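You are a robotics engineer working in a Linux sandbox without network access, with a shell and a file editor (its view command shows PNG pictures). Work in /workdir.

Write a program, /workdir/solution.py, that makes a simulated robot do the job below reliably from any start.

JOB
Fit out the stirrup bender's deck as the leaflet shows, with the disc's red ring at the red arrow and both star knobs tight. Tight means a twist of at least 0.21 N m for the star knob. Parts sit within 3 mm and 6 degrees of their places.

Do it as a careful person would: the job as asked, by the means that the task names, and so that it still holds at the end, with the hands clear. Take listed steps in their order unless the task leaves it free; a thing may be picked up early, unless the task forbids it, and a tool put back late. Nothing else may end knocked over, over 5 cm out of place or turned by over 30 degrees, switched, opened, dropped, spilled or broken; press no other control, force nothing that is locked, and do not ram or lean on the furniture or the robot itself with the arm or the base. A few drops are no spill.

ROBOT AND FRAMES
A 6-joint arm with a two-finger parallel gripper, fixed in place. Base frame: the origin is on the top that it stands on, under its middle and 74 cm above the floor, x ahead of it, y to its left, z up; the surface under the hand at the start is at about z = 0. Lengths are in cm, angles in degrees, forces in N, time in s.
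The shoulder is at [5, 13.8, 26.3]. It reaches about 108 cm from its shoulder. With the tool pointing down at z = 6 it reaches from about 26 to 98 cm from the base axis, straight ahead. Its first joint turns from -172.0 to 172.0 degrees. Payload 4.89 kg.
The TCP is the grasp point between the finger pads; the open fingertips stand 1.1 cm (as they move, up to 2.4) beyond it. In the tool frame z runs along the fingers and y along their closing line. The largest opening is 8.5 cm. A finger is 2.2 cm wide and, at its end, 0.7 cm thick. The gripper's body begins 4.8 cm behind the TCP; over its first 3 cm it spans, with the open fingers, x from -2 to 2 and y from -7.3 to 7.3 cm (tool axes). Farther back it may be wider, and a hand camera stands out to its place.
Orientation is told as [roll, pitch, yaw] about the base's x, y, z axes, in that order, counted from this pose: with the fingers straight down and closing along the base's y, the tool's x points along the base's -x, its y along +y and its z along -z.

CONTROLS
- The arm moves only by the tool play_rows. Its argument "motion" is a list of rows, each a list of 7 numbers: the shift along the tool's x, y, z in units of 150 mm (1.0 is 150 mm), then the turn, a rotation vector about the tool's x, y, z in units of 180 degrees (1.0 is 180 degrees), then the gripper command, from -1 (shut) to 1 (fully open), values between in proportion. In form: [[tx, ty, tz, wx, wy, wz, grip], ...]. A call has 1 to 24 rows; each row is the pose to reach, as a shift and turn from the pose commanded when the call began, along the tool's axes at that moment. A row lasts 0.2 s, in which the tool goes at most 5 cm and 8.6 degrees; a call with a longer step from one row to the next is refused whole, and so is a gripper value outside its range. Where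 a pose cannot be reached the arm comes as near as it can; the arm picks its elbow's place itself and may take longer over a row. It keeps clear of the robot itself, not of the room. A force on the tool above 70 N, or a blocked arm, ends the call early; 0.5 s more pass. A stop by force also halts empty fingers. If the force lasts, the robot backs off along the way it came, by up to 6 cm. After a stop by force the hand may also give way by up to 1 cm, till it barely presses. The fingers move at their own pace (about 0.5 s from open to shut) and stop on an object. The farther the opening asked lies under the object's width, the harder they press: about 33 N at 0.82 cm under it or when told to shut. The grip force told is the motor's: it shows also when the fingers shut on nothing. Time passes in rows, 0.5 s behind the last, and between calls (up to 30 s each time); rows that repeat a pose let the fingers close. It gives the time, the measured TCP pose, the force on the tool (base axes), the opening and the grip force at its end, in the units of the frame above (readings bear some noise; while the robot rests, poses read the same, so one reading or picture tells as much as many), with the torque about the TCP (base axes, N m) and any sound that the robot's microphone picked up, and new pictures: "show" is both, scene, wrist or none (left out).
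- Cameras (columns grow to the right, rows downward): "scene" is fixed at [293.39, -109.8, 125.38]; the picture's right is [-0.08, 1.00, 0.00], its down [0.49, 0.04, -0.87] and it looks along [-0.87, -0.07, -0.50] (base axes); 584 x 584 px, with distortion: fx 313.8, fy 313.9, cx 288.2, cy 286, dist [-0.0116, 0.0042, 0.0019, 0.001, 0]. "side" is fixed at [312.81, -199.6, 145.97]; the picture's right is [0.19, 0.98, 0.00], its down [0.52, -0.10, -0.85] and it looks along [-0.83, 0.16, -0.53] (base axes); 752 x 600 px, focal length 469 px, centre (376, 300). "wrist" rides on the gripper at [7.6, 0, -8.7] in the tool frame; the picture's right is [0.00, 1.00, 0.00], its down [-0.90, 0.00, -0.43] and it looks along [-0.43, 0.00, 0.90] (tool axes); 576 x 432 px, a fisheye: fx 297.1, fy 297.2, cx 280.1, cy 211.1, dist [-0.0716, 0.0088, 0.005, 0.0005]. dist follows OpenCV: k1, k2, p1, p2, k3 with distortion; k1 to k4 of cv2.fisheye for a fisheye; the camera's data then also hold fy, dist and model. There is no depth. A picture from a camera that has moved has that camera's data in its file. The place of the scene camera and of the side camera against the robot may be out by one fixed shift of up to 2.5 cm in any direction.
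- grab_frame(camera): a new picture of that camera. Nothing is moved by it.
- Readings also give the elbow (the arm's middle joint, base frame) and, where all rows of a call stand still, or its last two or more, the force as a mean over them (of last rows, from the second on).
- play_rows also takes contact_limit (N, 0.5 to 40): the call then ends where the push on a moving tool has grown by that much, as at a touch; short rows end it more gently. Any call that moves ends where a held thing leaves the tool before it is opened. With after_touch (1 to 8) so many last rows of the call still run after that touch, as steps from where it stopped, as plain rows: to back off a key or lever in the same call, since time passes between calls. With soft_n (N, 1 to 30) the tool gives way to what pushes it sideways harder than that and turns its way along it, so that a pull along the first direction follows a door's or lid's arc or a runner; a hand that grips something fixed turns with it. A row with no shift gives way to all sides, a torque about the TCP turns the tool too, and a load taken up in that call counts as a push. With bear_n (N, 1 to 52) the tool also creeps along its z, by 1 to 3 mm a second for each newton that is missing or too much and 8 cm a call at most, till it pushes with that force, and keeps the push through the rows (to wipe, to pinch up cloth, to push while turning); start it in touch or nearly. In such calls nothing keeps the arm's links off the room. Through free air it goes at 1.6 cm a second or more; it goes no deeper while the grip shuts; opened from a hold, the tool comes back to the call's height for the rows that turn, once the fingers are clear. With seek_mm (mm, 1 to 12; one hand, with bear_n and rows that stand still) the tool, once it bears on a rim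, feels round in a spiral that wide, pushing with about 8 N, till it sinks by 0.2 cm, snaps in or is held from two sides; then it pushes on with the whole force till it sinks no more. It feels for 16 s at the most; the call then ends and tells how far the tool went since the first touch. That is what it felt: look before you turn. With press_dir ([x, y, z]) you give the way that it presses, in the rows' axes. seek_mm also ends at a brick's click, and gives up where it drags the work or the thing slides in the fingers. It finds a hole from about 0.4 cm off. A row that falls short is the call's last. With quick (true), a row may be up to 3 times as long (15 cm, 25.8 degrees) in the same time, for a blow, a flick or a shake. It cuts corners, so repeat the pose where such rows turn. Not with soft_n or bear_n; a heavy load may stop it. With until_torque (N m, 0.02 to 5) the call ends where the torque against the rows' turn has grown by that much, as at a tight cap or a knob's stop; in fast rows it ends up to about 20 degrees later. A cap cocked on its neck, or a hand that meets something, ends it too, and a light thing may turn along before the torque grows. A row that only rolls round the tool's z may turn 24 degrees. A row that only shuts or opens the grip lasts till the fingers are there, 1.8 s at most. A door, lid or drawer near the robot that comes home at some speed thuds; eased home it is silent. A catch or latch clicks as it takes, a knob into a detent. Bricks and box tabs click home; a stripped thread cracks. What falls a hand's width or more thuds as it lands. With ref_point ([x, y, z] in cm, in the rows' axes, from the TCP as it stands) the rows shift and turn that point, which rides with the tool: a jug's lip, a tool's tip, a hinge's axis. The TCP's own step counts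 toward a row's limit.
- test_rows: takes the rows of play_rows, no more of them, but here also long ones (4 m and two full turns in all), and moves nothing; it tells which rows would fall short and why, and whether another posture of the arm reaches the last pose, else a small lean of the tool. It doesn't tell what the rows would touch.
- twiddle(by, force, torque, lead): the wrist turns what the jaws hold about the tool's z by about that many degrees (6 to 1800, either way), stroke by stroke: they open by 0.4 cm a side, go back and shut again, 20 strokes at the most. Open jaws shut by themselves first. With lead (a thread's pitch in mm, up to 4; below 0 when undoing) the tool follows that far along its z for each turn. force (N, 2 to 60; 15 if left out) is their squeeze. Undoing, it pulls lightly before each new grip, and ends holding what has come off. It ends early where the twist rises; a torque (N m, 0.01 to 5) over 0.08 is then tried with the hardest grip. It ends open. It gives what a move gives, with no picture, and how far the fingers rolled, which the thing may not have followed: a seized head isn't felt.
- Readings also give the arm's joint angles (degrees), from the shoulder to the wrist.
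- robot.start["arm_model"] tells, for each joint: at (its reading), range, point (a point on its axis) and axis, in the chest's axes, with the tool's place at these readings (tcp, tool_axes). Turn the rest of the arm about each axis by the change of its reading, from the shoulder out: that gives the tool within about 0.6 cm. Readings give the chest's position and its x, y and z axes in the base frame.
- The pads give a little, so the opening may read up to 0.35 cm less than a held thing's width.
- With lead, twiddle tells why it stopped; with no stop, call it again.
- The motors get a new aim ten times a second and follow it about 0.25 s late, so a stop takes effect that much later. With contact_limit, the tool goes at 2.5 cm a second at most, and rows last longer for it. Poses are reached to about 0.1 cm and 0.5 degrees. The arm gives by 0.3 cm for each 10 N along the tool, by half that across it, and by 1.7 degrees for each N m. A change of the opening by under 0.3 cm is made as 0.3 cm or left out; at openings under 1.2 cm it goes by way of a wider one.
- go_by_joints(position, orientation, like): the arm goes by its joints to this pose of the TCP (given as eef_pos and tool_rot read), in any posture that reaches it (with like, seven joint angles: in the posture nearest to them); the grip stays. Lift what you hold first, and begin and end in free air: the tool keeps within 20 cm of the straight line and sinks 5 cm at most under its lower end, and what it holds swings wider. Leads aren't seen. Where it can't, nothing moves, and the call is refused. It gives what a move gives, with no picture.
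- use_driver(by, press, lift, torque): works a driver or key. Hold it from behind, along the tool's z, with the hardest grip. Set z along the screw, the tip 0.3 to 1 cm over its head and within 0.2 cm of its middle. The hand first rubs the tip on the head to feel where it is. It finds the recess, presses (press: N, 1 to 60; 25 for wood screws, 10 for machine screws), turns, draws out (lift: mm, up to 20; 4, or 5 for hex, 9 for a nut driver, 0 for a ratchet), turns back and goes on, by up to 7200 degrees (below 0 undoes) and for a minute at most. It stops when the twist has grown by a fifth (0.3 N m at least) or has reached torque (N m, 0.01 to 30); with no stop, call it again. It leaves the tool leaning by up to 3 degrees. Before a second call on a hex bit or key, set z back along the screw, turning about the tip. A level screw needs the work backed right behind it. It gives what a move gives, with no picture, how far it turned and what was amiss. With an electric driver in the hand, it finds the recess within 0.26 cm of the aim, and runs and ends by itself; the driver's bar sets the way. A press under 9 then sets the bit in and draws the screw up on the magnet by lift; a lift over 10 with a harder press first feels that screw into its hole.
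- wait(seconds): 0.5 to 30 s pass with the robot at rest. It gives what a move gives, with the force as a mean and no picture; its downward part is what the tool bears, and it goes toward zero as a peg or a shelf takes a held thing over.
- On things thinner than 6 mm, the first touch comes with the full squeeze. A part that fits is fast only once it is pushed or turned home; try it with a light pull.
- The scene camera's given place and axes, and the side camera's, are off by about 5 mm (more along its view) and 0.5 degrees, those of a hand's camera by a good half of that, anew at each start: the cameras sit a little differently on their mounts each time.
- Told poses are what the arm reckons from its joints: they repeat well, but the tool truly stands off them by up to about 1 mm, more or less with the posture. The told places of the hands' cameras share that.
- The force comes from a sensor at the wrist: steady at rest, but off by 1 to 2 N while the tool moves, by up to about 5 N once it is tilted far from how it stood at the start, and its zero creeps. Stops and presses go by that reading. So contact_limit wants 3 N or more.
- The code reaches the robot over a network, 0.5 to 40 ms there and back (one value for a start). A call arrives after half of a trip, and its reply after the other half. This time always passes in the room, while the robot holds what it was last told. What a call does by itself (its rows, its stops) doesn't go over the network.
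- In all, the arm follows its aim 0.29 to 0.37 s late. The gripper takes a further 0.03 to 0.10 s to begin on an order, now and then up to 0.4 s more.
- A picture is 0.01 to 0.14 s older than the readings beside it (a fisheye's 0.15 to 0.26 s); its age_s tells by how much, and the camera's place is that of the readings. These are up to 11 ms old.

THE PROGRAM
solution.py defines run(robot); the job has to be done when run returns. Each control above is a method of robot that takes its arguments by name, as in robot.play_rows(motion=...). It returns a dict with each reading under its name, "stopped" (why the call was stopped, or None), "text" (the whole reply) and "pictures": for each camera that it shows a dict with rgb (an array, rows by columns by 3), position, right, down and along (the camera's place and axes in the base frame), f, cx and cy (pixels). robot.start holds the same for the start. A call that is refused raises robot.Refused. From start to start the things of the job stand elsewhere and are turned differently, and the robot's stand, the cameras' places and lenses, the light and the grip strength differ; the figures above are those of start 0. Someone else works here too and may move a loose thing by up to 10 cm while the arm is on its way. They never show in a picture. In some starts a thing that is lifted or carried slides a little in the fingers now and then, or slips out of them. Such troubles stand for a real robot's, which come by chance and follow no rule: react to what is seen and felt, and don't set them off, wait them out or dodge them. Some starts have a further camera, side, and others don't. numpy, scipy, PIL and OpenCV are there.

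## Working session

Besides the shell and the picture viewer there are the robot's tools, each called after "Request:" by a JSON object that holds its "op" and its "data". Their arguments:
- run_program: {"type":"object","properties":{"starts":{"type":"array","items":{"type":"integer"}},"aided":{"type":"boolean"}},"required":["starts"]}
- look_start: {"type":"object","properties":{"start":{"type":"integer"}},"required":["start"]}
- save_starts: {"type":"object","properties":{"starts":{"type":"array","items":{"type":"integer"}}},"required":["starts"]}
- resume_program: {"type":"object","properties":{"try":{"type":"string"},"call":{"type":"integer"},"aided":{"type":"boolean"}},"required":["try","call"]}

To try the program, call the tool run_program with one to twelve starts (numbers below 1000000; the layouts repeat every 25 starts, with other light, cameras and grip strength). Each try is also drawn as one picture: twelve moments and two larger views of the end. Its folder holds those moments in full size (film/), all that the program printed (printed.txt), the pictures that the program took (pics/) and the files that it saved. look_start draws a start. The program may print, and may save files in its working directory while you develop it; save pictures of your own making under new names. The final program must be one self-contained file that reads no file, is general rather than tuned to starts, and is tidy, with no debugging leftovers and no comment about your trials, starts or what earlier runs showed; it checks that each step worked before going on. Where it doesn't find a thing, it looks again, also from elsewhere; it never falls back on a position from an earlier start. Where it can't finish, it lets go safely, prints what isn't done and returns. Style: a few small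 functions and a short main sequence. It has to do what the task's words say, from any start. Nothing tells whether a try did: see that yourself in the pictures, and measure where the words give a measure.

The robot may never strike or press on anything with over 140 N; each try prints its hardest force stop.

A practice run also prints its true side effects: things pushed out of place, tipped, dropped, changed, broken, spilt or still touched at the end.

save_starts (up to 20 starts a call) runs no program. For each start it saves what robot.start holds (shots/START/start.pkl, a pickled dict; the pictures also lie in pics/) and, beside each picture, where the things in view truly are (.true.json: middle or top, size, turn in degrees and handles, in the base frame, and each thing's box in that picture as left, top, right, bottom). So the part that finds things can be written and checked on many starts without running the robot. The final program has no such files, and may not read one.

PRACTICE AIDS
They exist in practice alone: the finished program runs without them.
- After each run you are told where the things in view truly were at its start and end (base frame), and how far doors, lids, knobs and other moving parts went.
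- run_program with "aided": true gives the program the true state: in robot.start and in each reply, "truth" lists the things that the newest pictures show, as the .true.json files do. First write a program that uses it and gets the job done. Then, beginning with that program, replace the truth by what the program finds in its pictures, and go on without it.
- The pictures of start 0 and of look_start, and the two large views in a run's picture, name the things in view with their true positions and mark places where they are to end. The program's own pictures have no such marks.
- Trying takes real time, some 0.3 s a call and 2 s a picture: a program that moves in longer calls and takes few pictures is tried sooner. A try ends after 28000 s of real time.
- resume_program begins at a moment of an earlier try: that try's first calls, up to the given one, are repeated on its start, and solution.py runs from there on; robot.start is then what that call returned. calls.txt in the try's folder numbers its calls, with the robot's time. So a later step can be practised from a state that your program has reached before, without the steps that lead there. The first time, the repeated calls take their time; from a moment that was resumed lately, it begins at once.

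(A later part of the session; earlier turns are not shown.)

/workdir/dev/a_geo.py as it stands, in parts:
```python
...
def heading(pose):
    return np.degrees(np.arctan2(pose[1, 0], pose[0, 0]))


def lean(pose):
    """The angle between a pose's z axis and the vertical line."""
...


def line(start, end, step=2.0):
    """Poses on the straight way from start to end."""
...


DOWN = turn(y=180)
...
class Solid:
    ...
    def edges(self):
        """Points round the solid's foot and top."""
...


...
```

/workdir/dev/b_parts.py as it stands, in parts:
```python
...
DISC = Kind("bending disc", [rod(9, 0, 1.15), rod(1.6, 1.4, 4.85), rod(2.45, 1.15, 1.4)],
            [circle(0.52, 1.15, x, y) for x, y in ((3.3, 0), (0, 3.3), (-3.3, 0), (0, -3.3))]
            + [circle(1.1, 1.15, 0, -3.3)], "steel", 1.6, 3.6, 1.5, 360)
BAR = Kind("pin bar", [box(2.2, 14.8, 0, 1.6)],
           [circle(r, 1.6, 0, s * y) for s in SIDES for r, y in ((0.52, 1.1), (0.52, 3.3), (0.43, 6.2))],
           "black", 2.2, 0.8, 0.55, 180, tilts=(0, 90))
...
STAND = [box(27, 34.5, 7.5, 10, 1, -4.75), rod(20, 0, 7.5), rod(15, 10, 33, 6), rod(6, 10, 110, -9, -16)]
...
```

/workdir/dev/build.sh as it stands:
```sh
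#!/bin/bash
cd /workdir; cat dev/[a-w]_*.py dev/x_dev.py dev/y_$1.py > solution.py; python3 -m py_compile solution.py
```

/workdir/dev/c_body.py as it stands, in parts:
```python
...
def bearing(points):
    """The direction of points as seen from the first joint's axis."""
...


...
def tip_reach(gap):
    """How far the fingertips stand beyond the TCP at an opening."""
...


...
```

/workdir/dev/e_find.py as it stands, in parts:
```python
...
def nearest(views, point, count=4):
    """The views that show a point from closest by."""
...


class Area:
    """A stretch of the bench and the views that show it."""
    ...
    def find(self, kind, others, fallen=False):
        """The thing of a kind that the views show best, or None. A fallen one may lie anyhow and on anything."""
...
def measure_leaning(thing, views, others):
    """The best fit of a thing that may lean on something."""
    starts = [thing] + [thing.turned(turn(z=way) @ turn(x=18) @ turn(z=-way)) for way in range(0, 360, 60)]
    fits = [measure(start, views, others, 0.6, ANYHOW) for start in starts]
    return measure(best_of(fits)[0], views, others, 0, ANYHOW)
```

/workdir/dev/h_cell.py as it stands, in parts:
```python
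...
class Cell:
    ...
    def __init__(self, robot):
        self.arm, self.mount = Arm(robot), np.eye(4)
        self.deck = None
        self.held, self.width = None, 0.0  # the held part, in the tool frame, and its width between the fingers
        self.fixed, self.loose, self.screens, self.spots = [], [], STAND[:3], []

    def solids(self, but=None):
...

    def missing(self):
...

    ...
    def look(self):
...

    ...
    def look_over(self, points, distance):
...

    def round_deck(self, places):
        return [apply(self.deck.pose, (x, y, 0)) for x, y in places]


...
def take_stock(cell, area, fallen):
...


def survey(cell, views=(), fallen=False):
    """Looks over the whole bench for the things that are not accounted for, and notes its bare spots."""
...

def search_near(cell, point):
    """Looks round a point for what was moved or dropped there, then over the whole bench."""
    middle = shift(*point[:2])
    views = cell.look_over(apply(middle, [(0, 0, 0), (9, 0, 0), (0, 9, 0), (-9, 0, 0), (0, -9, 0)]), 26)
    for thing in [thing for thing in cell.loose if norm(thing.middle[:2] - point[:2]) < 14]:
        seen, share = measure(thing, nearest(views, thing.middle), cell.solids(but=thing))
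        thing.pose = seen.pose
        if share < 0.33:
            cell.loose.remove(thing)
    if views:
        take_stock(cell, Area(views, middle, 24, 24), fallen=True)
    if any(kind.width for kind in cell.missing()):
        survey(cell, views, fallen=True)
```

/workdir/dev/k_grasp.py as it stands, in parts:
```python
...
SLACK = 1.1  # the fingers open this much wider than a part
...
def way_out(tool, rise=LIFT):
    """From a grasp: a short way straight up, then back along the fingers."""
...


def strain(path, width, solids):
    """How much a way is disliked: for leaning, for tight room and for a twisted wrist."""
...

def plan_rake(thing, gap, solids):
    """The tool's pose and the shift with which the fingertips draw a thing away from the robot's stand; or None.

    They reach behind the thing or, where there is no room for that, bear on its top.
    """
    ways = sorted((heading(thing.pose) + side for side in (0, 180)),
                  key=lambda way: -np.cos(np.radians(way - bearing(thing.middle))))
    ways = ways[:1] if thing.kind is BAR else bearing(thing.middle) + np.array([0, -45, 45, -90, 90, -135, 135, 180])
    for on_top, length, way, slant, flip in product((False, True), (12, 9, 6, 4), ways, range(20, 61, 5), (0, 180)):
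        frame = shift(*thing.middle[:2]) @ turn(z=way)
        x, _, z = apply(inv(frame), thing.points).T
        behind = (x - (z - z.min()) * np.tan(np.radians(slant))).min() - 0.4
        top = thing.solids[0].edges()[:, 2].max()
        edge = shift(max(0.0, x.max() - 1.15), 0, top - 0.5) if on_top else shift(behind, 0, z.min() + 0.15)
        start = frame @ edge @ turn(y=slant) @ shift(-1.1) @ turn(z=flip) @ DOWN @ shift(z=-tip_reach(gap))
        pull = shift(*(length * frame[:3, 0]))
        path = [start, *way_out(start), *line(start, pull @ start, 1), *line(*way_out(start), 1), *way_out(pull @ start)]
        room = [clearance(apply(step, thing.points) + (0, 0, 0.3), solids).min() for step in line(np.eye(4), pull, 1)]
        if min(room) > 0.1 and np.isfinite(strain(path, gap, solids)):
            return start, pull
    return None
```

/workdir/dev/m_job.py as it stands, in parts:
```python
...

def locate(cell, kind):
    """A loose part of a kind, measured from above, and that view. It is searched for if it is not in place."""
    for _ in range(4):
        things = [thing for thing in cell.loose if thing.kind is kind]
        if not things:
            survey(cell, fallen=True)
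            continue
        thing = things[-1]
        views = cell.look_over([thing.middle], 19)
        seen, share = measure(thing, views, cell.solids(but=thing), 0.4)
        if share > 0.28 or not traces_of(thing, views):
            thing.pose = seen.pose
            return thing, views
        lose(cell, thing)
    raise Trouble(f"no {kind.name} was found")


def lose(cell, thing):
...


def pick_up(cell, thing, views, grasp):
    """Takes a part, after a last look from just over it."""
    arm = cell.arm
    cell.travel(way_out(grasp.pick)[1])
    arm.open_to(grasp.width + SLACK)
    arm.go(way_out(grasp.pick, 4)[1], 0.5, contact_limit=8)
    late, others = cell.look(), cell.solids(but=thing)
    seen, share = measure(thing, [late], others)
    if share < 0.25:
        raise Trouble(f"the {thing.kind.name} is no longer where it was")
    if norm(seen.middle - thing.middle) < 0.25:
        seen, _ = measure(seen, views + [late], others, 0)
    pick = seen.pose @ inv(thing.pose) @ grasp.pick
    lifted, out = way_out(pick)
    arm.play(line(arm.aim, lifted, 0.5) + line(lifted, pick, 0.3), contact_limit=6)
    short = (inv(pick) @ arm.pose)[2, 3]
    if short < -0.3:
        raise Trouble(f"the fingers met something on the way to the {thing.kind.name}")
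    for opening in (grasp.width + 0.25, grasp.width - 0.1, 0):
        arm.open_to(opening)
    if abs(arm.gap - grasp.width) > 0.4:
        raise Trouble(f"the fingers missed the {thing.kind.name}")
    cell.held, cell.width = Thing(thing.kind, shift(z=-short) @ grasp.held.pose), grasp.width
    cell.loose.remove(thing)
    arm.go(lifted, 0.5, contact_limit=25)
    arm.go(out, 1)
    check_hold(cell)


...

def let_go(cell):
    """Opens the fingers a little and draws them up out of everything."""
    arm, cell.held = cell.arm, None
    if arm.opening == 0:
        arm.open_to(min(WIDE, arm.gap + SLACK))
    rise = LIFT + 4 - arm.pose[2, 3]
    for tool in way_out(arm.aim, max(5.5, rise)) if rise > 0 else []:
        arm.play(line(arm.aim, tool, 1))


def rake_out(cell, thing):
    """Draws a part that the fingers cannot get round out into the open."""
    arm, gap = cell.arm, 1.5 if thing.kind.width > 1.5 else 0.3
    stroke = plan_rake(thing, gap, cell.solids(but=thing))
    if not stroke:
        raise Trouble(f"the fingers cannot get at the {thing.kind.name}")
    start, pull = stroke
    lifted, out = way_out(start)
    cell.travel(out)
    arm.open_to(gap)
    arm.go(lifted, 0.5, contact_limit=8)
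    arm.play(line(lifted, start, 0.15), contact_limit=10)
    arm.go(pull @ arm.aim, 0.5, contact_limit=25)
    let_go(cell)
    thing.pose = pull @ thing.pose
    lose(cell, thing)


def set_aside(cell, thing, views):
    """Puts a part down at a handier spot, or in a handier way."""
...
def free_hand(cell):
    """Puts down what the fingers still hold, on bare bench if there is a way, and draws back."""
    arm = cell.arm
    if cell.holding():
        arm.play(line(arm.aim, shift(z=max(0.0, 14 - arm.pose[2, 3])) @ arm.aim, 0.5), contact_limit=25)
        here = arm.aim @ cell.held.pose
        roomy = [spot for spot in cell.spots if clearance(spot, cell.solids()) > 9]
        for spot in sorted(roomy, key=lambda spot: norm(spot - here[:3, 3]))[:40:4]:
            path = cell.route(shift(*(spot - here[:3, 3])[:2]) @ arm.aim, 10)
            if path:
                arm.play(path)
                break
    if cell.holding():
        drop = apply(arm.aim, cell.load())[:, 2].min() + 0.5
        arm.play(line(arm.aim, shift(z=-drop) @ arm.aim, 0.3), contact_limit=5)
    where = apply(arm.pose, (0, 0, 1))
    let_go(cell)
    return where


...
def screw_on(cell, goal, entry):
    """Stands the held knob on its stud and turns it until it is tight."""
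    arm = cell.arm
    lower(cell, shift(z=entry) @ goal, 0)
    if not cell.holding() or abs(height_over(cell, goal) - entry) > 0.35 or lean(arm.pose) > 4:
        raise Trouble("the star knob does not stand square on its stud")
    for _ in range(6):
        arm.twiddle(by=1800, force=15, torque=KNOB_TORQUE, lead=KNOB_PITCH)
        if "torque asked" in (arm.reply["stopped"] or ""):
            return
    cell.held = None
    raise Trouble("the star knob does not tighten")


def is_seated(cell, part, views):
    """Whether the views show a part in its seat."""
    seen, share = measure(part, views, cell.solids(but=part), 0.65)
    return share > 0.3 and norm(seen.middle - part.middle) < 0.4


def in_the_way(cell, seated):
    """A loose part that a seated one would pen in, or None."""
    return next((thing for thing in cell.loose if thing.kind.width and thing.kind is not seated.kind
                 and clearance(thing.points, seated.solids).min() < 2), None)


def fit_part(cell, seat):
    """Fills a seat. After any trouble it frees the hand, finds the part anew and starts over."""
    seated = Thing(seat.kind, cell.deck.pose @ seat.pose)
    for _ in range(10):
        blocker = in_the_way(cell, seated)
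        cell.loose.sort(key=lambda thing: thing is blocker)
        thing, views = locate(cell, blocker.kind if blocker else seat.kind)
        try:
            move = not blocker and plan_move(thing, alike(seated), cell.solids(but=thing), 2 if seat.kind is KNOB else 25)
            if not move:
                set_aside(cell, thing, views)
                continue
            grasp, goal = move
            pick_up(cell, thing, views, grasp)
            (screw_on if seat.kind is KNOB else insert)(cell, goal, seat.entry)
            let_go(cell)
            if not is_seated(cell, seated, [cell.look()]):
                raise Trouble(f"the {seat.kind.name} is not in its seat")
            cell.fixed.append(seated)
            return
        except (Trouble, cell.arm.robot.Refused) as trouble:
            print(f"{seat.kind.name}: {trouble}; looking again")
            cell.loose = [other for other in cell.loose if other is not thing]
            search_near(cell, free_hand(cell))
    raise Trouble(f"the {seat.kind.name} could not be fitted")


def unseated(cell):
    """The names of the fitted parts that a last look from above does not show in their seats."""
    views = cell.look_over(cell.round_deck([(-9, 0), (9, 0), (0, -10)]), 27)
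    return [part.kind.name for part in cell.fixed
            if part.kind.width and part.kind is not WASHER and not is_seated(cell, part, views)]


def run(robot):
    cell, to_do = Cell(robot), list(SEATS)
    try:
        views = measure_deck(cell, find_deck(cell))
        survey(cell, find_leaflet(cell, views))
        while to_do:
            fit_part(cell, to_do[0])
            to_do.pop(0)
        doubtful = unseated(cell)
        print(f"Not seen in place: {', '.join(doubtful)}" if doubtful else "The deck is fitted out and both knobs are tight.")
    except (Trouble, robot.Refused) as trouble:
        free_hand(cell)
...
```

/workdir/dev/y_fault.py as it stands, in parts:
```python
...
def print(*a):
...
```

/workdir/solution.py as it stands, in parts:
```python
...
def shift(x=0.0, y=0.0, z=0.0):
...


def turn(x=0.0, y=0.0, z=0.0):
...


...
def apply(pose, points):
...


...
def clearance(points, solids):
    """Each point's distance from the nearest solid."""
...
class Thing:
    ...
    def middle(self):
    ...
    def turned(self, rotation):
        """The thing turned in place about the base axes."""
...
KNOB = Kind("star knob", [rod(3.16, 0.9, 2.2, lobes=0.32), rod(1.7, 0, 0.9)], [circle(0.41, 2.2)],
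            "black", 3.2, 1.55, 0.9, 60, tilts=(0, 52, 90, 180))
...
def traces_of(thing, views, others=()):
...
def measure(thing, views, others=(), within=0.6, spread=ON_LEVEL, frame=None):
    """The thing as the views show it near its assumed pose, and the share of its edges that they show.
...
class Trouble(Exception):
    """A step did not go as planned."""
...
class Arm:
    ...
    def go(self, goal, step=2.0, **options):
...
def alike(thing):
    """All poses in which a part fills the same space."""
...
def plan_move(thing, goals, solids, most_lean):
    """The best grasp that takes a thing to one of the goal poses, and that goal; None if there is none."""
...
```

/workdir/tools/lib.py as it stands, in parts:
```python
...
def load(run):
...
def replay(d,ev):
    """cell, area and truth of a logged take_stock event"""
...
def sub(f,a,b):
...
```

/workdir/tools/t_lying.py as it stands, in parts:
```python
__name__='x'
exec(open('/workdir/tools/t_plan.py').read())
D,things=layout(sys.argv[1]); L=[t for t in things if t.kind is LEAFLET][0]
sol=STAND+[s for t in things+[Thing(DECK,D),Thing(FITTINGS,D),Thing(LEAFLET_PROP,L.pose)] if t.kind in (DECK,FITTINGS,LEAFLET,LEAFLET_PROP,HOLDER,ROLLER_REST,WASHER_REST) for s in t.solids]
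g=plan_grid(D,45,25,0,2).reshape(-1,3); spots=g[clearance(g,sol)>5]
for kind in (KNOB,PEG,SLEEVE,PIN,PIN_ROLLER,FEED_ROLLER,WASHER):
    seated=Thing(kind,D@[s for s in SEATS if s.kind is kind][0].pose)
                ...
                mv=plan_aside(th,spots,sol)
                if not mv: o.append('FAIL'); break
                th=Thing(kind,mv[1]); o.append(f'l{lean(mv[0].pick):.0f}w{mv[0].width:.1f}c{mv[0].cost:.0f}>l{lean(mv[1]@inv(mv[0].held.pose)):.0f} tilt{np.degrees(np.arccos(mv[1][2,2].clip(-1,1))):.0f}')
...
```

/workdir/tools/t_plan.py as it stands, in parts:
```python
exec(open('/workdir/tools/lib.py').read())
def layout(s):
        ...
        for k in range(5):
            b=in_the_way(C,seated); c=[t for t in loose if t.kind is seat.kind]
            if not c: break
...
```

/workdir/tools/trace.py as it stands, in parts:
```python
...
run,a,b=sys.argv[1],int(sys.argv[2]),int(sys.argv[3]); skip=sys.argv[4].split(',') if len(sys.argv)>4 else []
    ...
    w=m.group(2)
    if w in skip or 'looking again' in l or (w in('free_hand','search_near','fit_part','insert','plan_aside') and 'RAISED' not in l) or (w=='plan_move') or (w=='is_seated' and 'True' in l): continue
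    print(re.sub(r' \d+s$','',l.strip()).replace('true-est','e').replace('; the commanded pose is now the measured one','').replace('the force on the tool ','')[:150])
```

```bash
cd /workdir && python3 - <<'E'
exec(open('/workdir/tools/lib.py').read())
f='dev/m_job.py'
s=open(f).read(); a=s.index('def locate'); b=s.index('def pick_up')
s=s[:a]+'''def locate(cell, thing):
    """Takes a loose part off the list and measures it from above. Returns it with that view."""
    cell.loose.remove(thing)
    cell.last_known = thing
    views = cell.look_over([thing.middle], 19)
    seen, share = measure(thing, views, cell.solids(), 0.4)
    if share < 0.28 and traces_of(thing, views):
        raise Trouble(f"the {thing.kind.name} is no longer where it was")
    return seen, views


'''+s[b:]
a=s.index('def in_the_way'); b=s.index('def unseated')
s=s[:a]+'''def next_part(cell, seated):
    """A loose part that the seated one would pen in, or else one that suits the seat; None if there is none."""
    in_the_way = [thing for thing in cell.loose if thing.kind.width and clearance(thing.points, seated.solids).min() < 2]
    return next(iter(in_the_way + [thing for thing in cell.loose[::-1] if thing.kind is seated.kind]), None)


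def move_part(cell, thing, seated, entry):
    """Takes a part to the seat or, if it cannot go there in one move, aside. Tells whether the seat is filled."""
    thing, views = locate(cell, thing)
    move = thing.kind is seated.kind and plan_move(thing, alike(seated), cell.solids(), 2 if thing.kind is KNOB else 25)
    if not move:
        set_aside(cell, thing, views)
        return False
    grasp, goal = move
    pick_up(cell, thing, views, grasp)
    (screw_on if thing.kind is KNOB else insert)(cell, goal, entry)
    let_go(cell)
    if not (is_seated(cell, seated, [cell.look()]) or is_seated(cell, seated, cell.look_round(seated.middle))):
        raise Trouble(f"the {thing.kind.name} is not in its seat")
    cell.fixed.append(seated)
    return True


def fill(cell, seat):
    """Fills a seat. After any trouble it frees the hand, finds the part anew and starts over."""
    seated, astray = Thing(seat.kind, cell.deck.pose @ seat.pose), False
    for _ in range(12):
        try:
            if astray:
                astray = False
                search_near(cell, cell.last_known)
            for _ in range(2):
                if not next_part(cell, seated):
                    survey(cell, fallen=True)
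            thing = next_part(cell, seated)
            if not thing:
                break
            if move_part(cell, thing, seated, seat.entry):
                return
        except (Trouble, cell.arm.robot.Refused) as trouble:
            print(f"{seat.kind.name}: {trouble}; looking again")
            free_hand(cell)
            astray = True
    raise Trouble(f"the {seat.kind.name} could not be {'fitted' if astray or next_part(cell, seated) else 'found'}")


'''+s[b:]
s=s.replace('fit_part(cell, to_do[0])','fill(cell, to_do[0])').replace('cell.solids(but=thing)','cell.solids()')
open(f,'w').write(s)
sub(f,'''    cell.loose.remove(thing)
    arm.go(lifted''','    arm.go(lifted')
sub(f,'''    thing.pose = pull @ thing.pose
    lose(cell, thing)
''','''    search_near(cell, Thing(thing.kind, pull @ thing.pose))
''')
sub(f,'''    arm, cell.held = cell.arm, None
''','''    arm = cell.arm
    if cell.held:
        cell.last_known, cell.held = Thing(cell.held.kind, arm.pose @ cell.held.pose), None
''')
sub(f,'''    where = apply(arm.pose, (0, 0, 1))
    let_go(cell)
    return where
''','    let_go(cell)\n')
sub(f,'''    cell.held = None
    raise Trouble("the star knob does not tighten")''','''    let_go(cell)
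    raise Trouble("the star knob does not tighten")''')
f='dev/h_cell.py'
sub(f,'''        self.deck = None
''','''        self.deck = None
        self.last_known = None  # the part that was handled last, as it was then
''')
sub(f,'''    def round_deck''','''    def look_round(self, point):
        return self.look_over(apply(shift(*point[:2]), [(0, 0, 0), (9, 0, 0), (0, 9, 0), (-9, 0, 0), (0, -9, 0)]), 26)

    def round_deck''')
s=open(f).read(); a=s.index('def search_near')
open(f,'w').write(s[:a]+'''def search_near(cell, part):
    """Looks round the place where a part was for what has moved or dropped there, then over the whole bench."""
    views = cell.look_round(part.middle)
    for thing in [thing for thing in cell.loose if norm((thing.middle - part.middle)[:2]) < 14]:
        seen, share = measure(thing, nearest(views, thing.middle), cell.solids(but=thing))
        thing.pose = seen.pose
        if share < 0.33:
            cell.loose.remove(thing)
    if views:
        take_stock(cell, Area(views, shift(*part.middle[:2]), 24, 24), fallen=True)
    if part.kind in cell.missing() and clearance(part.points, cell.solids()).min() < 0.5:
        leaning, share = measure_leaning(part, views, cell.solids())
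        if share > 0.45:
            cell.loose.append(leaning)
    if part.kind in cell.missing():
        survey(cell, views, fallen=True)
''')
sub('dev/e_find.py','''    starts = [thing] + [thing.turned(turn(z=way) @ turn(x=18) @ turn(z=-way)) for way in range(0, 360, 60)]''',
'''    size = norm(thing.points - thing.middle, axis=1).max()
    starts = [thing] + [thing.turned(turn(z=way) @ turn(x=min(tilt, 3 * tilt / size)) @ turn(z=-way))
                        for way, tilt in zip(range(0, 360, 30), (17, 34) * 6)]''')
for f in ('dev/y_main.py','dev/y_fault.py'):
    s=open(f).read().replace('fit_part','fill'); open(f,'w').write(s)
sub('tools/trace.py',"'fit_part'","'fill'")
sub('tools/t_plan.py',"b=in_the_way(C,seated);","b=next_part(C,seated); b=b if b and b.kind is not seat.kind else None;")
open('dev/build.sh','w').write('''#!/bin/bash
cd /workdir
if [ $1 = final ]; then cat dev/[a-w]_*.py > solution.py
else (echo 'import os; os.environ["OPENBLAS_NUM_THREADS"] = os.environ["OMP_NUM_THREADS"] = "1"'; cat dev/[a-w]_*.py dev/x_dev.py dev/y_$1.py) > solution.py; fi
python3 -m py_compile solution.py
''')
E
sed -i 's/^def is_seated/def is_seated/' dev/m_job.py; grep -n "cell.solids" dev/m_job.py | grep -n "but"; sed -i "s/Thing(FITTINGS,D),Thing(LEAFLET_PROP,L.pose)\] if t.kind in (DECK,/Thing(FITTINGS,D),Thing(BOUNDS,D),Thing(LEAFLET_PROP,L.pose)] if t.kind in (BOUNDS,DECK,/; s/for kind in (KNOB,PEG/for kind in (BAR,KNOB,PEG/; s/if not mv: o.append('FAIL'); break/if not mv: rk=plan_rake(th,1.5 if kind.width>1.5 else .3,sol); o.append(f'rake l{lean(rk[0]):.0f} z{rk[0][2,3]:.1f} {rk[1][:2,3]@D[:2,:2]}' if rk else 'FAIL'); break/" tools/t_lying.py; (python3 tools/t_lying.py 013_start13 > tmp/o3.txt &  python3 tools/t_plan.py 013_start22 013_start14 013_start18 013_start19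; wait; cat tmp/o3.txt)
```

```text
6:195:    seen, share = measure(part, views, cell.solids(but=part), 0.65)
013_start22 17 t6 bending disc l10 c0 | pin bar l10 c0 | aside pin bar l40>[-41.  23.] | pin roller l20 c0
013_start14 17 t7 bending disc l10 c0 | pin bar l10 c0 | aside pin bar l30>[  1. -23.] | aside star knob l10>[  1. -23.] | stop peg l20 c0
013_start18 17 t7 thrust washer l10 c0 | bending disc l20 c0 | pin bar l20 c2 | collar pin l10 c0 | pin roller l10 c0
013_start19 17 t6 bending disc l20 c0 | centre sleeve l10 c0
pin bar 90 FAIL t1 || FAIL t1 ||
star knob 52 seat l52 t0 || rake l20 z5.4 [  3.71 -11.41] t16 ||
star knob 90 l50w3.2c0>l40 tilt0 seat l0 t1 || l0w2.2c60>l0 tilt90 l50w3.2c0>l40 tilt0 seat l0 t3 ||
star knob 180 l50w3.2c8>l40 tilt90 l50w3.2c0>l40 tilt0 seat l0 t3 || l40w3.2c25>l50 tilt90 l50w3.2c1>l40 tilt0 seat l0 t3 ||
stop peg 90 l50w1.4c9>l40 tilt0 seat l0 t1 || FAIL t12 ||
stop peg 180 l50w1.4c60>l40 tilt90 l50w1.4c9>l40 tilt0 seat l0 t5 || l50w1.4c60>l40 tilt90 l50w1.4c9>l40 tilt0 seat l0 t4 ||
centre sleeve 90 l50w3.0c0>l40 tilt0 seat l0 t1 || l0w2.5c75>l0 tilt90 l50w3.0c0>l40 tilt180 seat l0 t5 ||
collar pin 94 l49w0.9c11>l45 tilt0 seat l0 t1 || FAIL t11 ||
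pin roller 90 l50w2.2c4>l40 tilt0 seat l0 t1 || FAIL t18 ||
feed roller 90 seat l0 t0 || seat l0 t0 ||
thrust washer 0 seat l0 t0 || FAIL t9 ||
```

```bash
cd /workdir && python3 - <<'E'
exec(open('/workdir/tools/lib.py').read())
f='dev/k_grasp.py'
s=open(f).read(); a=s.index('def plan_rake')
open(f,'w').write(s[:a]+'''def rake_tips(thing, frame, on_top):
    """Fingertip poses behind a thing, or on its top, for drawing it along a frame's x axis."""
    x, _, z = apply(inv(frame), thing.points).T
    top = shift(max(0.0, x.max() - 1.15), 0, thing.solids[0].edges()[:, 2].max() - min(0.5, 0.9 * np.ptp(z)))
    for slant in range(20, 61, 5):
        behind = shift((x - (z - z.min()) * np.tan(np.radians(slant))).min() - 0.4, 0, z.min() + 0.15)
        yield frame @ (top if on_top else behind) @ turn(y=slant) @ shift(-1.1)
    if on_top:
        yield frame @ top @ shift(0.6)


def plan_rake(thing, gap, solids):
    """The tool's pose and the shift with which the fingertips draw a thing into the open; or None."""
    ways = bearing(thing.middle) + np.array([0, -45, 45, -90, 90, -135, 135, 180])
    if thing.kind is BAR:
        ways = sorted(heading(thing.pose @ turn(z=90)) + np.array([-90, 90]), key=lambda way: abs(np.sin(np.radians(way - ways[0]) / 2)))
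    for length, on_top, way in product((12, 8, 4), (False, True), ways):
        frame = shift(*thing.middle[:2]) @ turn(z=way)
        pull = shift(*(length * frame[:3, 0]))
        if all(clearance(apply(step, thing.points + (0, 0, 0.3)), solids).min() > 0.2 for step in line(np.eye(4), pull, 1)):
            for tips, flip in product(rake_tips(thing, frame, on_top), (0, 180)):
                start = tips @ turn(z=flip) @ DOWN @ shift(z=-tip_reach(gap))
                path = [start, way_out(start)[0], *line(*way_out(start), 1), *line(start, pull @ start, 1), *way_out(pull @ start)]
                if np.isfinite(strain(path, gap - SLACK, solids)):
                    return start, pull
    return None
''')
E
python3 tools/t_lying.py 013_start13 | grep -E "rake|FAIL"; cat > tmp/s.py <<'E'
__name__='x'
exec(open('/workdir/tools/t_plan.py').read())
th=Thing(DISC,shift(13.7,-20)); rk=plan_rake(th,1.5,STAND); print(rk and (rk[0][:3,3],lean(rk[0]),rk[1][:3,3]))
th=Thing(BAR,shift(3.8,14.5)@turn(z=-99)); rk=plan_rake(th,1.5,STAND); print(rk and (rk[0][:3,3],lean(rk[0]),rk[1][:3,3]))
E
python3 tmp/s.py; python3 tools/trace.py 013_start14 100 170 check_hold,lower| tail -4; python3 - <<'E'
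exec(open('/workdir/tools/lib.py').read())
d=load('013_start14'); ev=dict(d['events'][-1]); ps=d['pics'][-5:]; print([e['n'] for e in ps]); ev['t']=[e['t'] for e in ps]; ev['frame']=shift(23.3,-20.5); ev['shape']=(192,192)
ev['loose']=[x for x in ev['after'] if x[0] not in('bending disc',)]
cell,area,T=replay(d,ev); t=area.find(DISC,cell.solids(),True); print(t and (t.middle,heading(t.pose)))
E
```

```text
pin bar 90 FAIL t0 || FAIL t0 ||
star knob 52 seat l52 t0 || rake l20 z5.4 [  3.71 -11.41] t12 ||
stop peg 90 l50w1.4c9>l40 tilt0 seat l0 t1 || FAIL t5 ||
collar pin 94 l49w0.9c11>l45 tilt0 seat l0 t1 || FAIL t3 ||
pin roller 90 l50w2.2c4>l40 tilt0 seat l0 t1 || rake l0 z4.1 [ -5.37 -10.73] t10 ||
thrust washer 0 seat l0 t0 || rake l20 z2.7 [  3.59 -11.45] t1 ||
(array([ 15.16, -23.79,   3.21]), np.float64(39.99999999999999), array([  4.31, -11.2 ,   0.  ]))
(array([ 3.91, 15.2 ,  3.66]), np.float64(39.99999999999999), array([ 1.88, 11.85,  0.  ]))
[146] locate bending disc -> bending disc@[-30.17 -22.01 0.56]t0 e [0.03 0.05 0.08] tilt 0
[146] plan_rake bending disc@[-30.17 -22.01 0.56]t0 1.50 -> None
[146] rake_out bending disc@[-30.17 -22.01 0.56]t0 RAISED the fingers cannot get at the bending disc
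[163] Traceback (most recent call last): File "solution.py", line 1265, in fit_part set_aside(cell, thing, views) ~~~~~~~~~^^^^^^^^^^^^^^^^^^^^ File "
[151, 154, 157, 160, 163]
None
```

```bash
cd /workdir && wc -l dev/*.py && cat dev/build.sh
```

```text
  119 dev/a_geo.py
   86 dev/b_parts.py
   34 dev/base0.py
   91 dev/c_body.py
  238 dev/d_see.py
  121 dev/e_find.py
   89 dev/f_arm.py
  179 dev/h_cell.py
  147 dev/k_grasp.py
   44 dev/kin.py
  264 dev/m_job.py
   30 dev/x_dev.py
   32 dev/y_aided.py
   90 dev/y_fault.py
   64 dev/y_main.py
   19 dev/y_probe.py
   13 dev/y_survey.py
 1660 total
#!/bin/bash
cd /workdir
if [ $1 = final ]; then cat dev/[a-w]_*.py > solution.py
else (echo 'import os; os.environ["OPENBLAS_NUM_THREADS"] = os.environ["OMP_NUM_THREADS"] = "1"'; cat dev/[a-w]_*.py dev/x_dev.py dev/y_$1.py) > solution.py; fi
python3 -m py_compile solution.py
```

```bash
cd /workdir && cat dev/a_geo.py dev/b_parts.py dev/c_body.py
```

```text
"""Fits out the stirrup bender's deck, part by part, by the wrist camera and by touch.

Lengths are in cm and angles in degrees. A pose is a 4 x 4 matrix in the base frame. The deck's own
frame has its origin on the bench under the spindle, with the red arrow on its -y side.
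"""
from dataclasses import dataclass, field
from functools import cached_property, reduce
from itertools import product

import cv2
import numpy as np
from numpy.linalg import inv, norm
from scipy.spatial.transform import Rotation


# ---------------------------------------------------------------- geometry

def shift(x=0.0, y=0.0, z=0.0):
    pose = np.eye(4)
    pose[:3, 3] = x, y, z
    return pose


def turn(x=0.0, y=0.0, z=0.0):
    pose = np.eye(4)
    pose[:3, :3] = cv2.Rodrigues(np.radians([x, y, z], dtype=float))[0]
    return pose


def nudge(step):
    return shift(*step[:3]) @ turn(*step[3:])


def rotvec(pose):
    return Rotation.from_matrix(pose[:3, :3]).as_rotvec(degrees=True)


def apply(pose, points):
    return np.asarray(points, float) @ pose[:3, :3].T + pose[:3, 3]


def moved(pose, step):
    """The pose shifted along, and turned in place about, the base axes."""
    return shift(*pose[:3, 3]) @ nudge(step) @ shift(*-pose[:3, 3]) @ pose


def heading(pose):
    return np.degrees(np.arctan2(pose[1, 0], pose[0, 0]))


def lean(pose):
    """The angle between a pose's z axis and the vertical line."""
    return np.degrees(np.arccos(min(1.0, abs(pose[2, 2]))))


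def line(start, end, step=2.0):
    """Poses on the straight way from start to end."""
    change = inv(start) @ end
    way = np.r_[change[:3, 3], rotvec(change)]
    count = int(max(norm(way[:3]) / step, norm(way[3:]) / 7)) + 1
    return [start @ nudge(way * k / count) for k in range(1, count + 1)]


DOWN = turn(y=180)


@dataclass
class Solid:
    """An upright box or, if round, a cylinder; half holds half its sizes."""
    pose: np.ndarray
    half: np.ndarray
    round: bool = False
    lobes: float = 0.0
    colour: str = "black"

    def at(self, pose, colour="black"):
        return Solid(pose @ self.pose, self.half, self.round, self.lobes, colour)

    def distance(self, points):
        x, y, z = np.abs((points - self.pose[:3, 3]) @ self.pose[:3, :3]).T
        x, y = (np.sqrt(x * x + y * y), 0) if self.round else (x, y)
        over = x - self.half[0], y - self.half[1], z - self.half[2]
        return (np.sqrt(sum(np.maximum(d, 0) ** 2 for d in over)) + np.minimum(reduce(np.maximum, over), 0)).T

    def rim(self):
        """Points round the solid's waist, anticlockwise."""
        x, y, _ = self.half
        return circle(x, lobes=self.lobes) if self.round else polygon([(x, y), (-x, y), (-x, -y), (x, -y)])

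    def edges(self):
        """Points round the solid's foot and top."""
        return apply(self.pose, np.vstack([self.rim() + (0, 0, z) for z in (-self.half[2], self.half[2])]))


def box(width, length, bottom, top, x=0.0, y=0.0):
    return Solid(shift(x, y, (bottom + top) / 2), np.array([width, length, top - bottom]) / 2)


def rod(diameter, bottom, top, x=0.0, y=0.0, lobes=0.0):
    return Solid(shift(x, y, (bottom + top) / 2), np.array([diameter, diameter, top - bottom]) / 2, True, lobes)


def circle(radius, z=0.0, x=0.0, y=0.0, lobes=0.0):
    angle = np.linspace(0, 2 * np.pi, 12 * int(2 + radius + 4 * lobes), endpoint=False)
    radius = radius - lobes * (1 - np.cos(6 * angle)) / 2
    return np.c_[x + radius * np.cos(angle), y + radius * np.sin(angle), z + 0 * angle]


def polygon(corners, z=0.0):
    corners = np.c_[corners, np.full(len(corners), z)]
    sides = zip(corners, np.roll(corners, -1, 0))
    return np.vstack([np.linspace(a, b, 7 + int(1.5 * norm(b - a)), endpoint=False) for a, b in sides])


def clearance(points, solids):
    """Each point's distance from the nearest solid."""
    return reduce(np.minimum, (solid.distance(points) for solid in solids))


# ---------------------------------------------------------------- the things of the job

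@dataclass(eq=False)
class Kind:
    """A thing's shape, with z up as it is fitted, and how it is held."""
    name: str
    solids: list
    marks: list = field(default_factory=list)  # outlines of holes and paint, seen from above
    colour: str = "black"
    width: float = 0.0  # between the fingers
    grip: float = 0.0  # height of the gripped point
    depth: float = 0.0  # how far the fingertips reach past that point
    repeat: int = 0  # it looks the same after this turn about z; 0 if after any
    tilts: tuple = (0,)  # the turns about y in which it can lie on a flat top
    level: float = 0.0  # the height at which it is laid out


@dataclass(eq=False)
class Thing:
    kind: Kind
    pose: np.ndarray

    @property
    def solids(self):
        return [solid.at(self.pose, self.kind.colour) for solid in self.kind.solids]

    @property
    def middle(self):
        return apply(self.pose, self.kind.solids[0].pose[:3, 3])

    @property
    def points(self):
        return np.vstack([solid.edges() for solid in self.solids])

    def turned(self, rotation):
        """The thing turned in place about the base axes."""
        return Thing(self.kind, shift(*self.middle) @ rotation @ shift(*-self.middle) @ self.pose)

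    def resting(self, level=0.0):
        """The thing raised or lowered until it lies on a level."""
        return Thing(self.kind, shift(z=level - self.points[:, 2].min()) @ self.pose)


SIDES = (-1, 1)
WASHER = Kind("thrust washer", [rod(4.57, 0, 0.36)], [circle(1.07, 0.36)], "brass", 4.6, 0.2, 0.15, level=1.2)
DISC = Kind("bending disc", [rod(9, 0, 1.15), rod(1.6, 1.4, 4.85), rod(2.45, 1.15, 1.4)],
            [circle(0.52, 1.15, x, y) for x, y in ((3.3, 0), (0, 3.3), (-3.3, 0), (0, -3.3))]
            + [circle(1.1, 1.15, 0, -3.3)], "steel", 1.6, 3.6, 1.5, 360)
BAR = Kind("pin bar", [box(2.2, 14.8, 0, 1.6)],
           [circle(r, 1.6, 0, s * y) for s in SIDES for r, y in ((0.52, 1.1), (0.52, 3.3), (0.43, 6.2))],
           "black", 2.2, 0.8, 0.55, 180, tilts=(0, 90))
KNOB = Kind("star knob", [rod(3.16, 0.9, 2.2, lobes=0.32), rod(1.7, 0, 0.9)], [circle(0.41, 2.2)],
            "black", 3.2, 1.55, 0.9, 60, tilts=(0, 52, 90, 180))
FEED_ROLLER = Kind("feed roller", [rod(1.97, -4, 4), rod(0.72, -5.25, 5.25)], [], "steel", 2.0, 0, 0.75,
                   tilts=(90,), level=0.8)
PEG = Kind("stop peg", [rod(1.4, 1.5, 4.2), rod(0.75, 0, 1.5)], [], "red", 1.4, 3.0, 1.1, tilts=(0, 90, 180))
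SLEEVE = Kind("centre sleeve", [rod(2.97, 0, 2.55)], [circle(0.85, 2.55)], "brass", 3.0, 1.3, 0.9, tilts=(0, 90))
PIN = Kind("collar pin", [rod(0.95, 0, 4.6), rod(1.5, 1.1, 1.3)], [circle(0.38, 4.7)], "steel", 0.95, 3.2, 1.2,
           tilts=(0, 94))
PIN_ROLLER = Kind("pin roller", [rod(2.17, 0, 2.55)], [circle(0.53, 2.55)], "blue", 2.2, 1.3, 0.9, tilts=(0, 90))

WASHER_REST = Kind("washer rest", [box(2.4, 7.6, 0, 1.2)], colour="wood", repeat=180)
ROLLER_REST = Kind("roller rest", [box(10.4, 9, 0, 0.5), box(1, 9, 0, 2, -4.7), box(1, 9, 0, 2, 4.7)],
                   colour="wood", repeat=180)
HOLDER = Kind("pin holder", [box(14.4, 3.6, 0, 1.6)], [circle(0.52, 1.6, x) for x in (-5, 0, 5)], "wood", repeat=180)

DECK_TOP = 3.0
DECK = Kind("deck", [box(20, 17, 0, DECK_TOP)],
            [circle(0.41, DECK_TOP, x, y) for x, y in ((-3.1, 5.6), (0, 6.4), (3.1, 5.6))]
            + [polygon([(0, -5.1), (-0.77, -6.6), (0.77, -6.6)], DECK_TOP + 0.02)], "brass")
FITTINGS = Kind("spindle, studs, brackets and feet", [rod(1.95, 3, 4.3)] + [
    solid for x, y in product(SIDES, SIDES) for solid in (
        rod(0.75, 3, 5.2 + 0.2 * y, 7.6 * x, 6.2 * y), box(5.4, 0.7, 0, 3.1, 12.7 * x, 4.65 * y),
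        box(3.5, 0.7, 3.1, 4.5, 13.7 * x, 4.65 * y), box(2.6, 2.2, 0, 0.9, 4.3 * x, 9.6 * y))])
BOUNDS = Kind("wall behind the bench, and the next bench", [box(400, 40, 0, 200, 0, 66), box(40, 400, 0, 40, -100)])
LEAFLET = Kind("leaflet", [box(42, 0.1, 0, 29.7).at(turn(x=-27))], repeat=360)
LEAFLET_MARGIN = Kind("leaflet's lower margin", [box(42, 1.5, 0, 1)], colour="paper", repeat=180)
LEAFLET_PROP = Kind("leaflet's prop", [box(42, 1.4, 0, 0.8), box(42, 19, 0, 2.5, 0, 10.2),
                                       box(42, 13, 2.5, 12, 0, 13), box(42, 7, 12, 22, 0, 15)])
STAND = [box(27, 34.5, 7.5, 10, 1, -4.75), rod(20, 0, 7.5), rod(15, 10, 33, 6), rod(6, 10, 110, -9, -16)]
STAND_BERTH = [box(29.3, 36.8, 6.35, 11, 1, -4.75), rod(22.4, 0, 7.5), rod(19.5, 10, 34, 6)]  # the arm will not enter it

STOCK = {DISC: 1, BAR: 2, FEED_ROLLER: 2, WASHER: 1, SLEEVE: 1, KNOB: 2, PEG: 1, PIN_ROLLER: 2,
         HOLDER: 1, ROLLER_REST: 1, WASHER_REST: 1, PIN: 2}


# ---------------------------------------------------------------- the robot's build

SHOULDER = np.array([6.0, 0.0, 26.3])
UPPER_ARM, FOREARM, WRIST_SIDE, WRIST_LINK, HAND_LENGTH = 42.5, 39.22, 13.4, 10.0, 24.2
JOINT_LOW, JOINT_HIGH = np.array([[-165, -90, 12, -60, 20, -172], [165, 108, 158, 265, 160, 172]])
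WIDE = 8.5
CAMERA = shift(7.6, 0, -8.7) @ turn(y=-25.5) @ turn(z=90)


def bearing(points):
    """The direction of points as seen from the first joint's axis."""
    return np.degrees(np.arctan2(points[..., 1], points[..., 0] - SHOULDER[0]))


def joints_for(tool):
    """The six joint angles that give a tool pose with the elbow up; None if it is out of reach."""
    along = tool[:3, 2]
    wrist = tool[:3, 3] - HAND_LENGTH * along - SHOULDER
    with np.errstate(invalid="ignore", divide="ignore"):
        pan = np.arctan2(wrist[1], wrist[0]) - np.arcsin(WRIST_SIDE / norm(wrist[:2]))
        back = turn(z=-np.degrees(pan))[:3, :3]
        (x, y, z), wrist = (back @ tool[:3, :3]).T, back @ wrist
        pitch = np.arctan2(-z[0], -z[2])
        link = np.array([np.cos(pitch), 0, -np.sin(pitch)])
        out, _, up = wrist - WRIST_LINK * link
        elbow = np.arccos((out ** 2 + up ** 2 - UPPER_ARM ** 2 - FOREARM ** 2) / (2 * UPPER_ARM * FOREARM))
        lift = np.arctan2(out, up) - np.arctan2(FOREARM * np.sin(elbow), UPPER_ARM + FOREARM * np.cos(elbow))
        joints = np.degrees([pan, lift, elbow, lift + elbow - pitch, np.arccos(z[1]), np.arctan2(y @ link, -x @ link)])
    return joints if np.all((JOINT_LOW < joints) & (joints < JOINT_HIGH)) else None


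def links_at(joints):
    """The poses of upper arm, forearm and tool."""
    pan, lift, elbow, pitch, sway, roll = joints
    upper = shift(*SHOULDER) @ turn(z=pan) @ turn(y=lift)
    fore = upper @ shift(z=UPPER_ARM) @ turn(y=elbow)
    wrist = fore @ shift(0, WRIST_SIDE, FOREARM) @ turn(y=-pitch) @ shift(WRIST_LINK)
    return upper, fore, wrist @ turn(x=90 - sway) @ shift(z=-HAND_LENGTH) @ turn(z=-roll) @ DOWN


def tip_reach(gap):
    """How far the fingertips stand beyond the TCP at an opening."""
    return np.sqrt(5.715 ** 2 - (gap / 2 - 0.62) ** 2) - 3.3


def hand_blocks(gap):
    """The fingers and the gripper's body as convex clouds of points in the tool frame."""
    y, z = gap / 2, tip_reach(gap)
    sections = [((1.1, y, y + 0.7, z), (1.1, y, y + 0.8, z - 1.8)),
                ((1.1, y, y + 1.3, z - 1.8), (1.1, y, y + 1.5, z - 3.7)),
                ((1.4, y, y + 2.2, z - 3.7), (2.0, y / 2, 5.9 + y / 3, -6.3)),
                ((2.0, 0, 3.0, -5.8), (3.8, 0, 6.0, -8.0))]
    return [np.array([(x, side * across, along) for half, inner, outer, along in np.linspace(*ends, 4)
                      for x in np.linspace(-half, half, 4) for across in np.linspace(inner, outer, 3)])
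            for ends in sections for side in SIDES]


def bulk_at(joints):
    """Balls (middles, radii) that cover camera, wrist and forearm; None if the arm would meet itself."""
    upper, fore, tool = links_at(joints)
    forearm = apply(fore, np.linspace((0, 0, 0), (0, 0, FOREARM), 9))
    middles = np.vstack([apply(tool, [(7.8, 0, -10), (0, -3.5, -6.5), (0, 3.5, -6.5)]),
                         apply(tool, np.linspace((0, 0, -11), (0, 0, -26), 4)),
                         apply(fore, [(0, WRIST_SIDE, FOREARM)]), forearm[5:]])
    radii = np.r_[3.0, 2.5, 2.5, [4.5] * 4, [6.0] * 5]
    upper_arm = rod(14, -7, UPPER_ARM, 0, 13.8).at(upper)
    near_mast = np.vstack([forearm, apply(upper, np.linspace((0, 13.8, 0), (0, 13.8, UPPER_ARM), 9))])
    clear = (upper_arm.distance(middles) - radii).min() > 0.5 and STAND[-1].distance(near_mast).min() > 7.2
    return (middles, radii) if clear else None


def arm_solids(joints):
    """Shoulder, upper arm and forearm."""
    upper, fore, _ = links_at(joints)
    return [rod(14, -21, 7).at(upper @ turn(x=90)), rod(12, -7, UPPER_ARM + 6, 0, 13.8).at(upper),
            rod(10, -6, FOREARM - 8).at(fore)]


def room_at(tool, points, solids):
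    """The least distance of the arm, and of points that ride on the tool, from the solids."""
    joints = joints_for(tool)
    bulk = None if joints is None else bulk_at(joints)
    if bulk is None:
        return -np.inf
    middles, radii = bulk
    cloud = np.vstack([middles, apply(tool, points)])
    distance = clearance(cloud, solids + STAND_BERTH)
    distance[:len(radii)] = np.minimum(distance[:len(radii)], middles[:, 2]) - radii - 0.5
    return distance.min()
```

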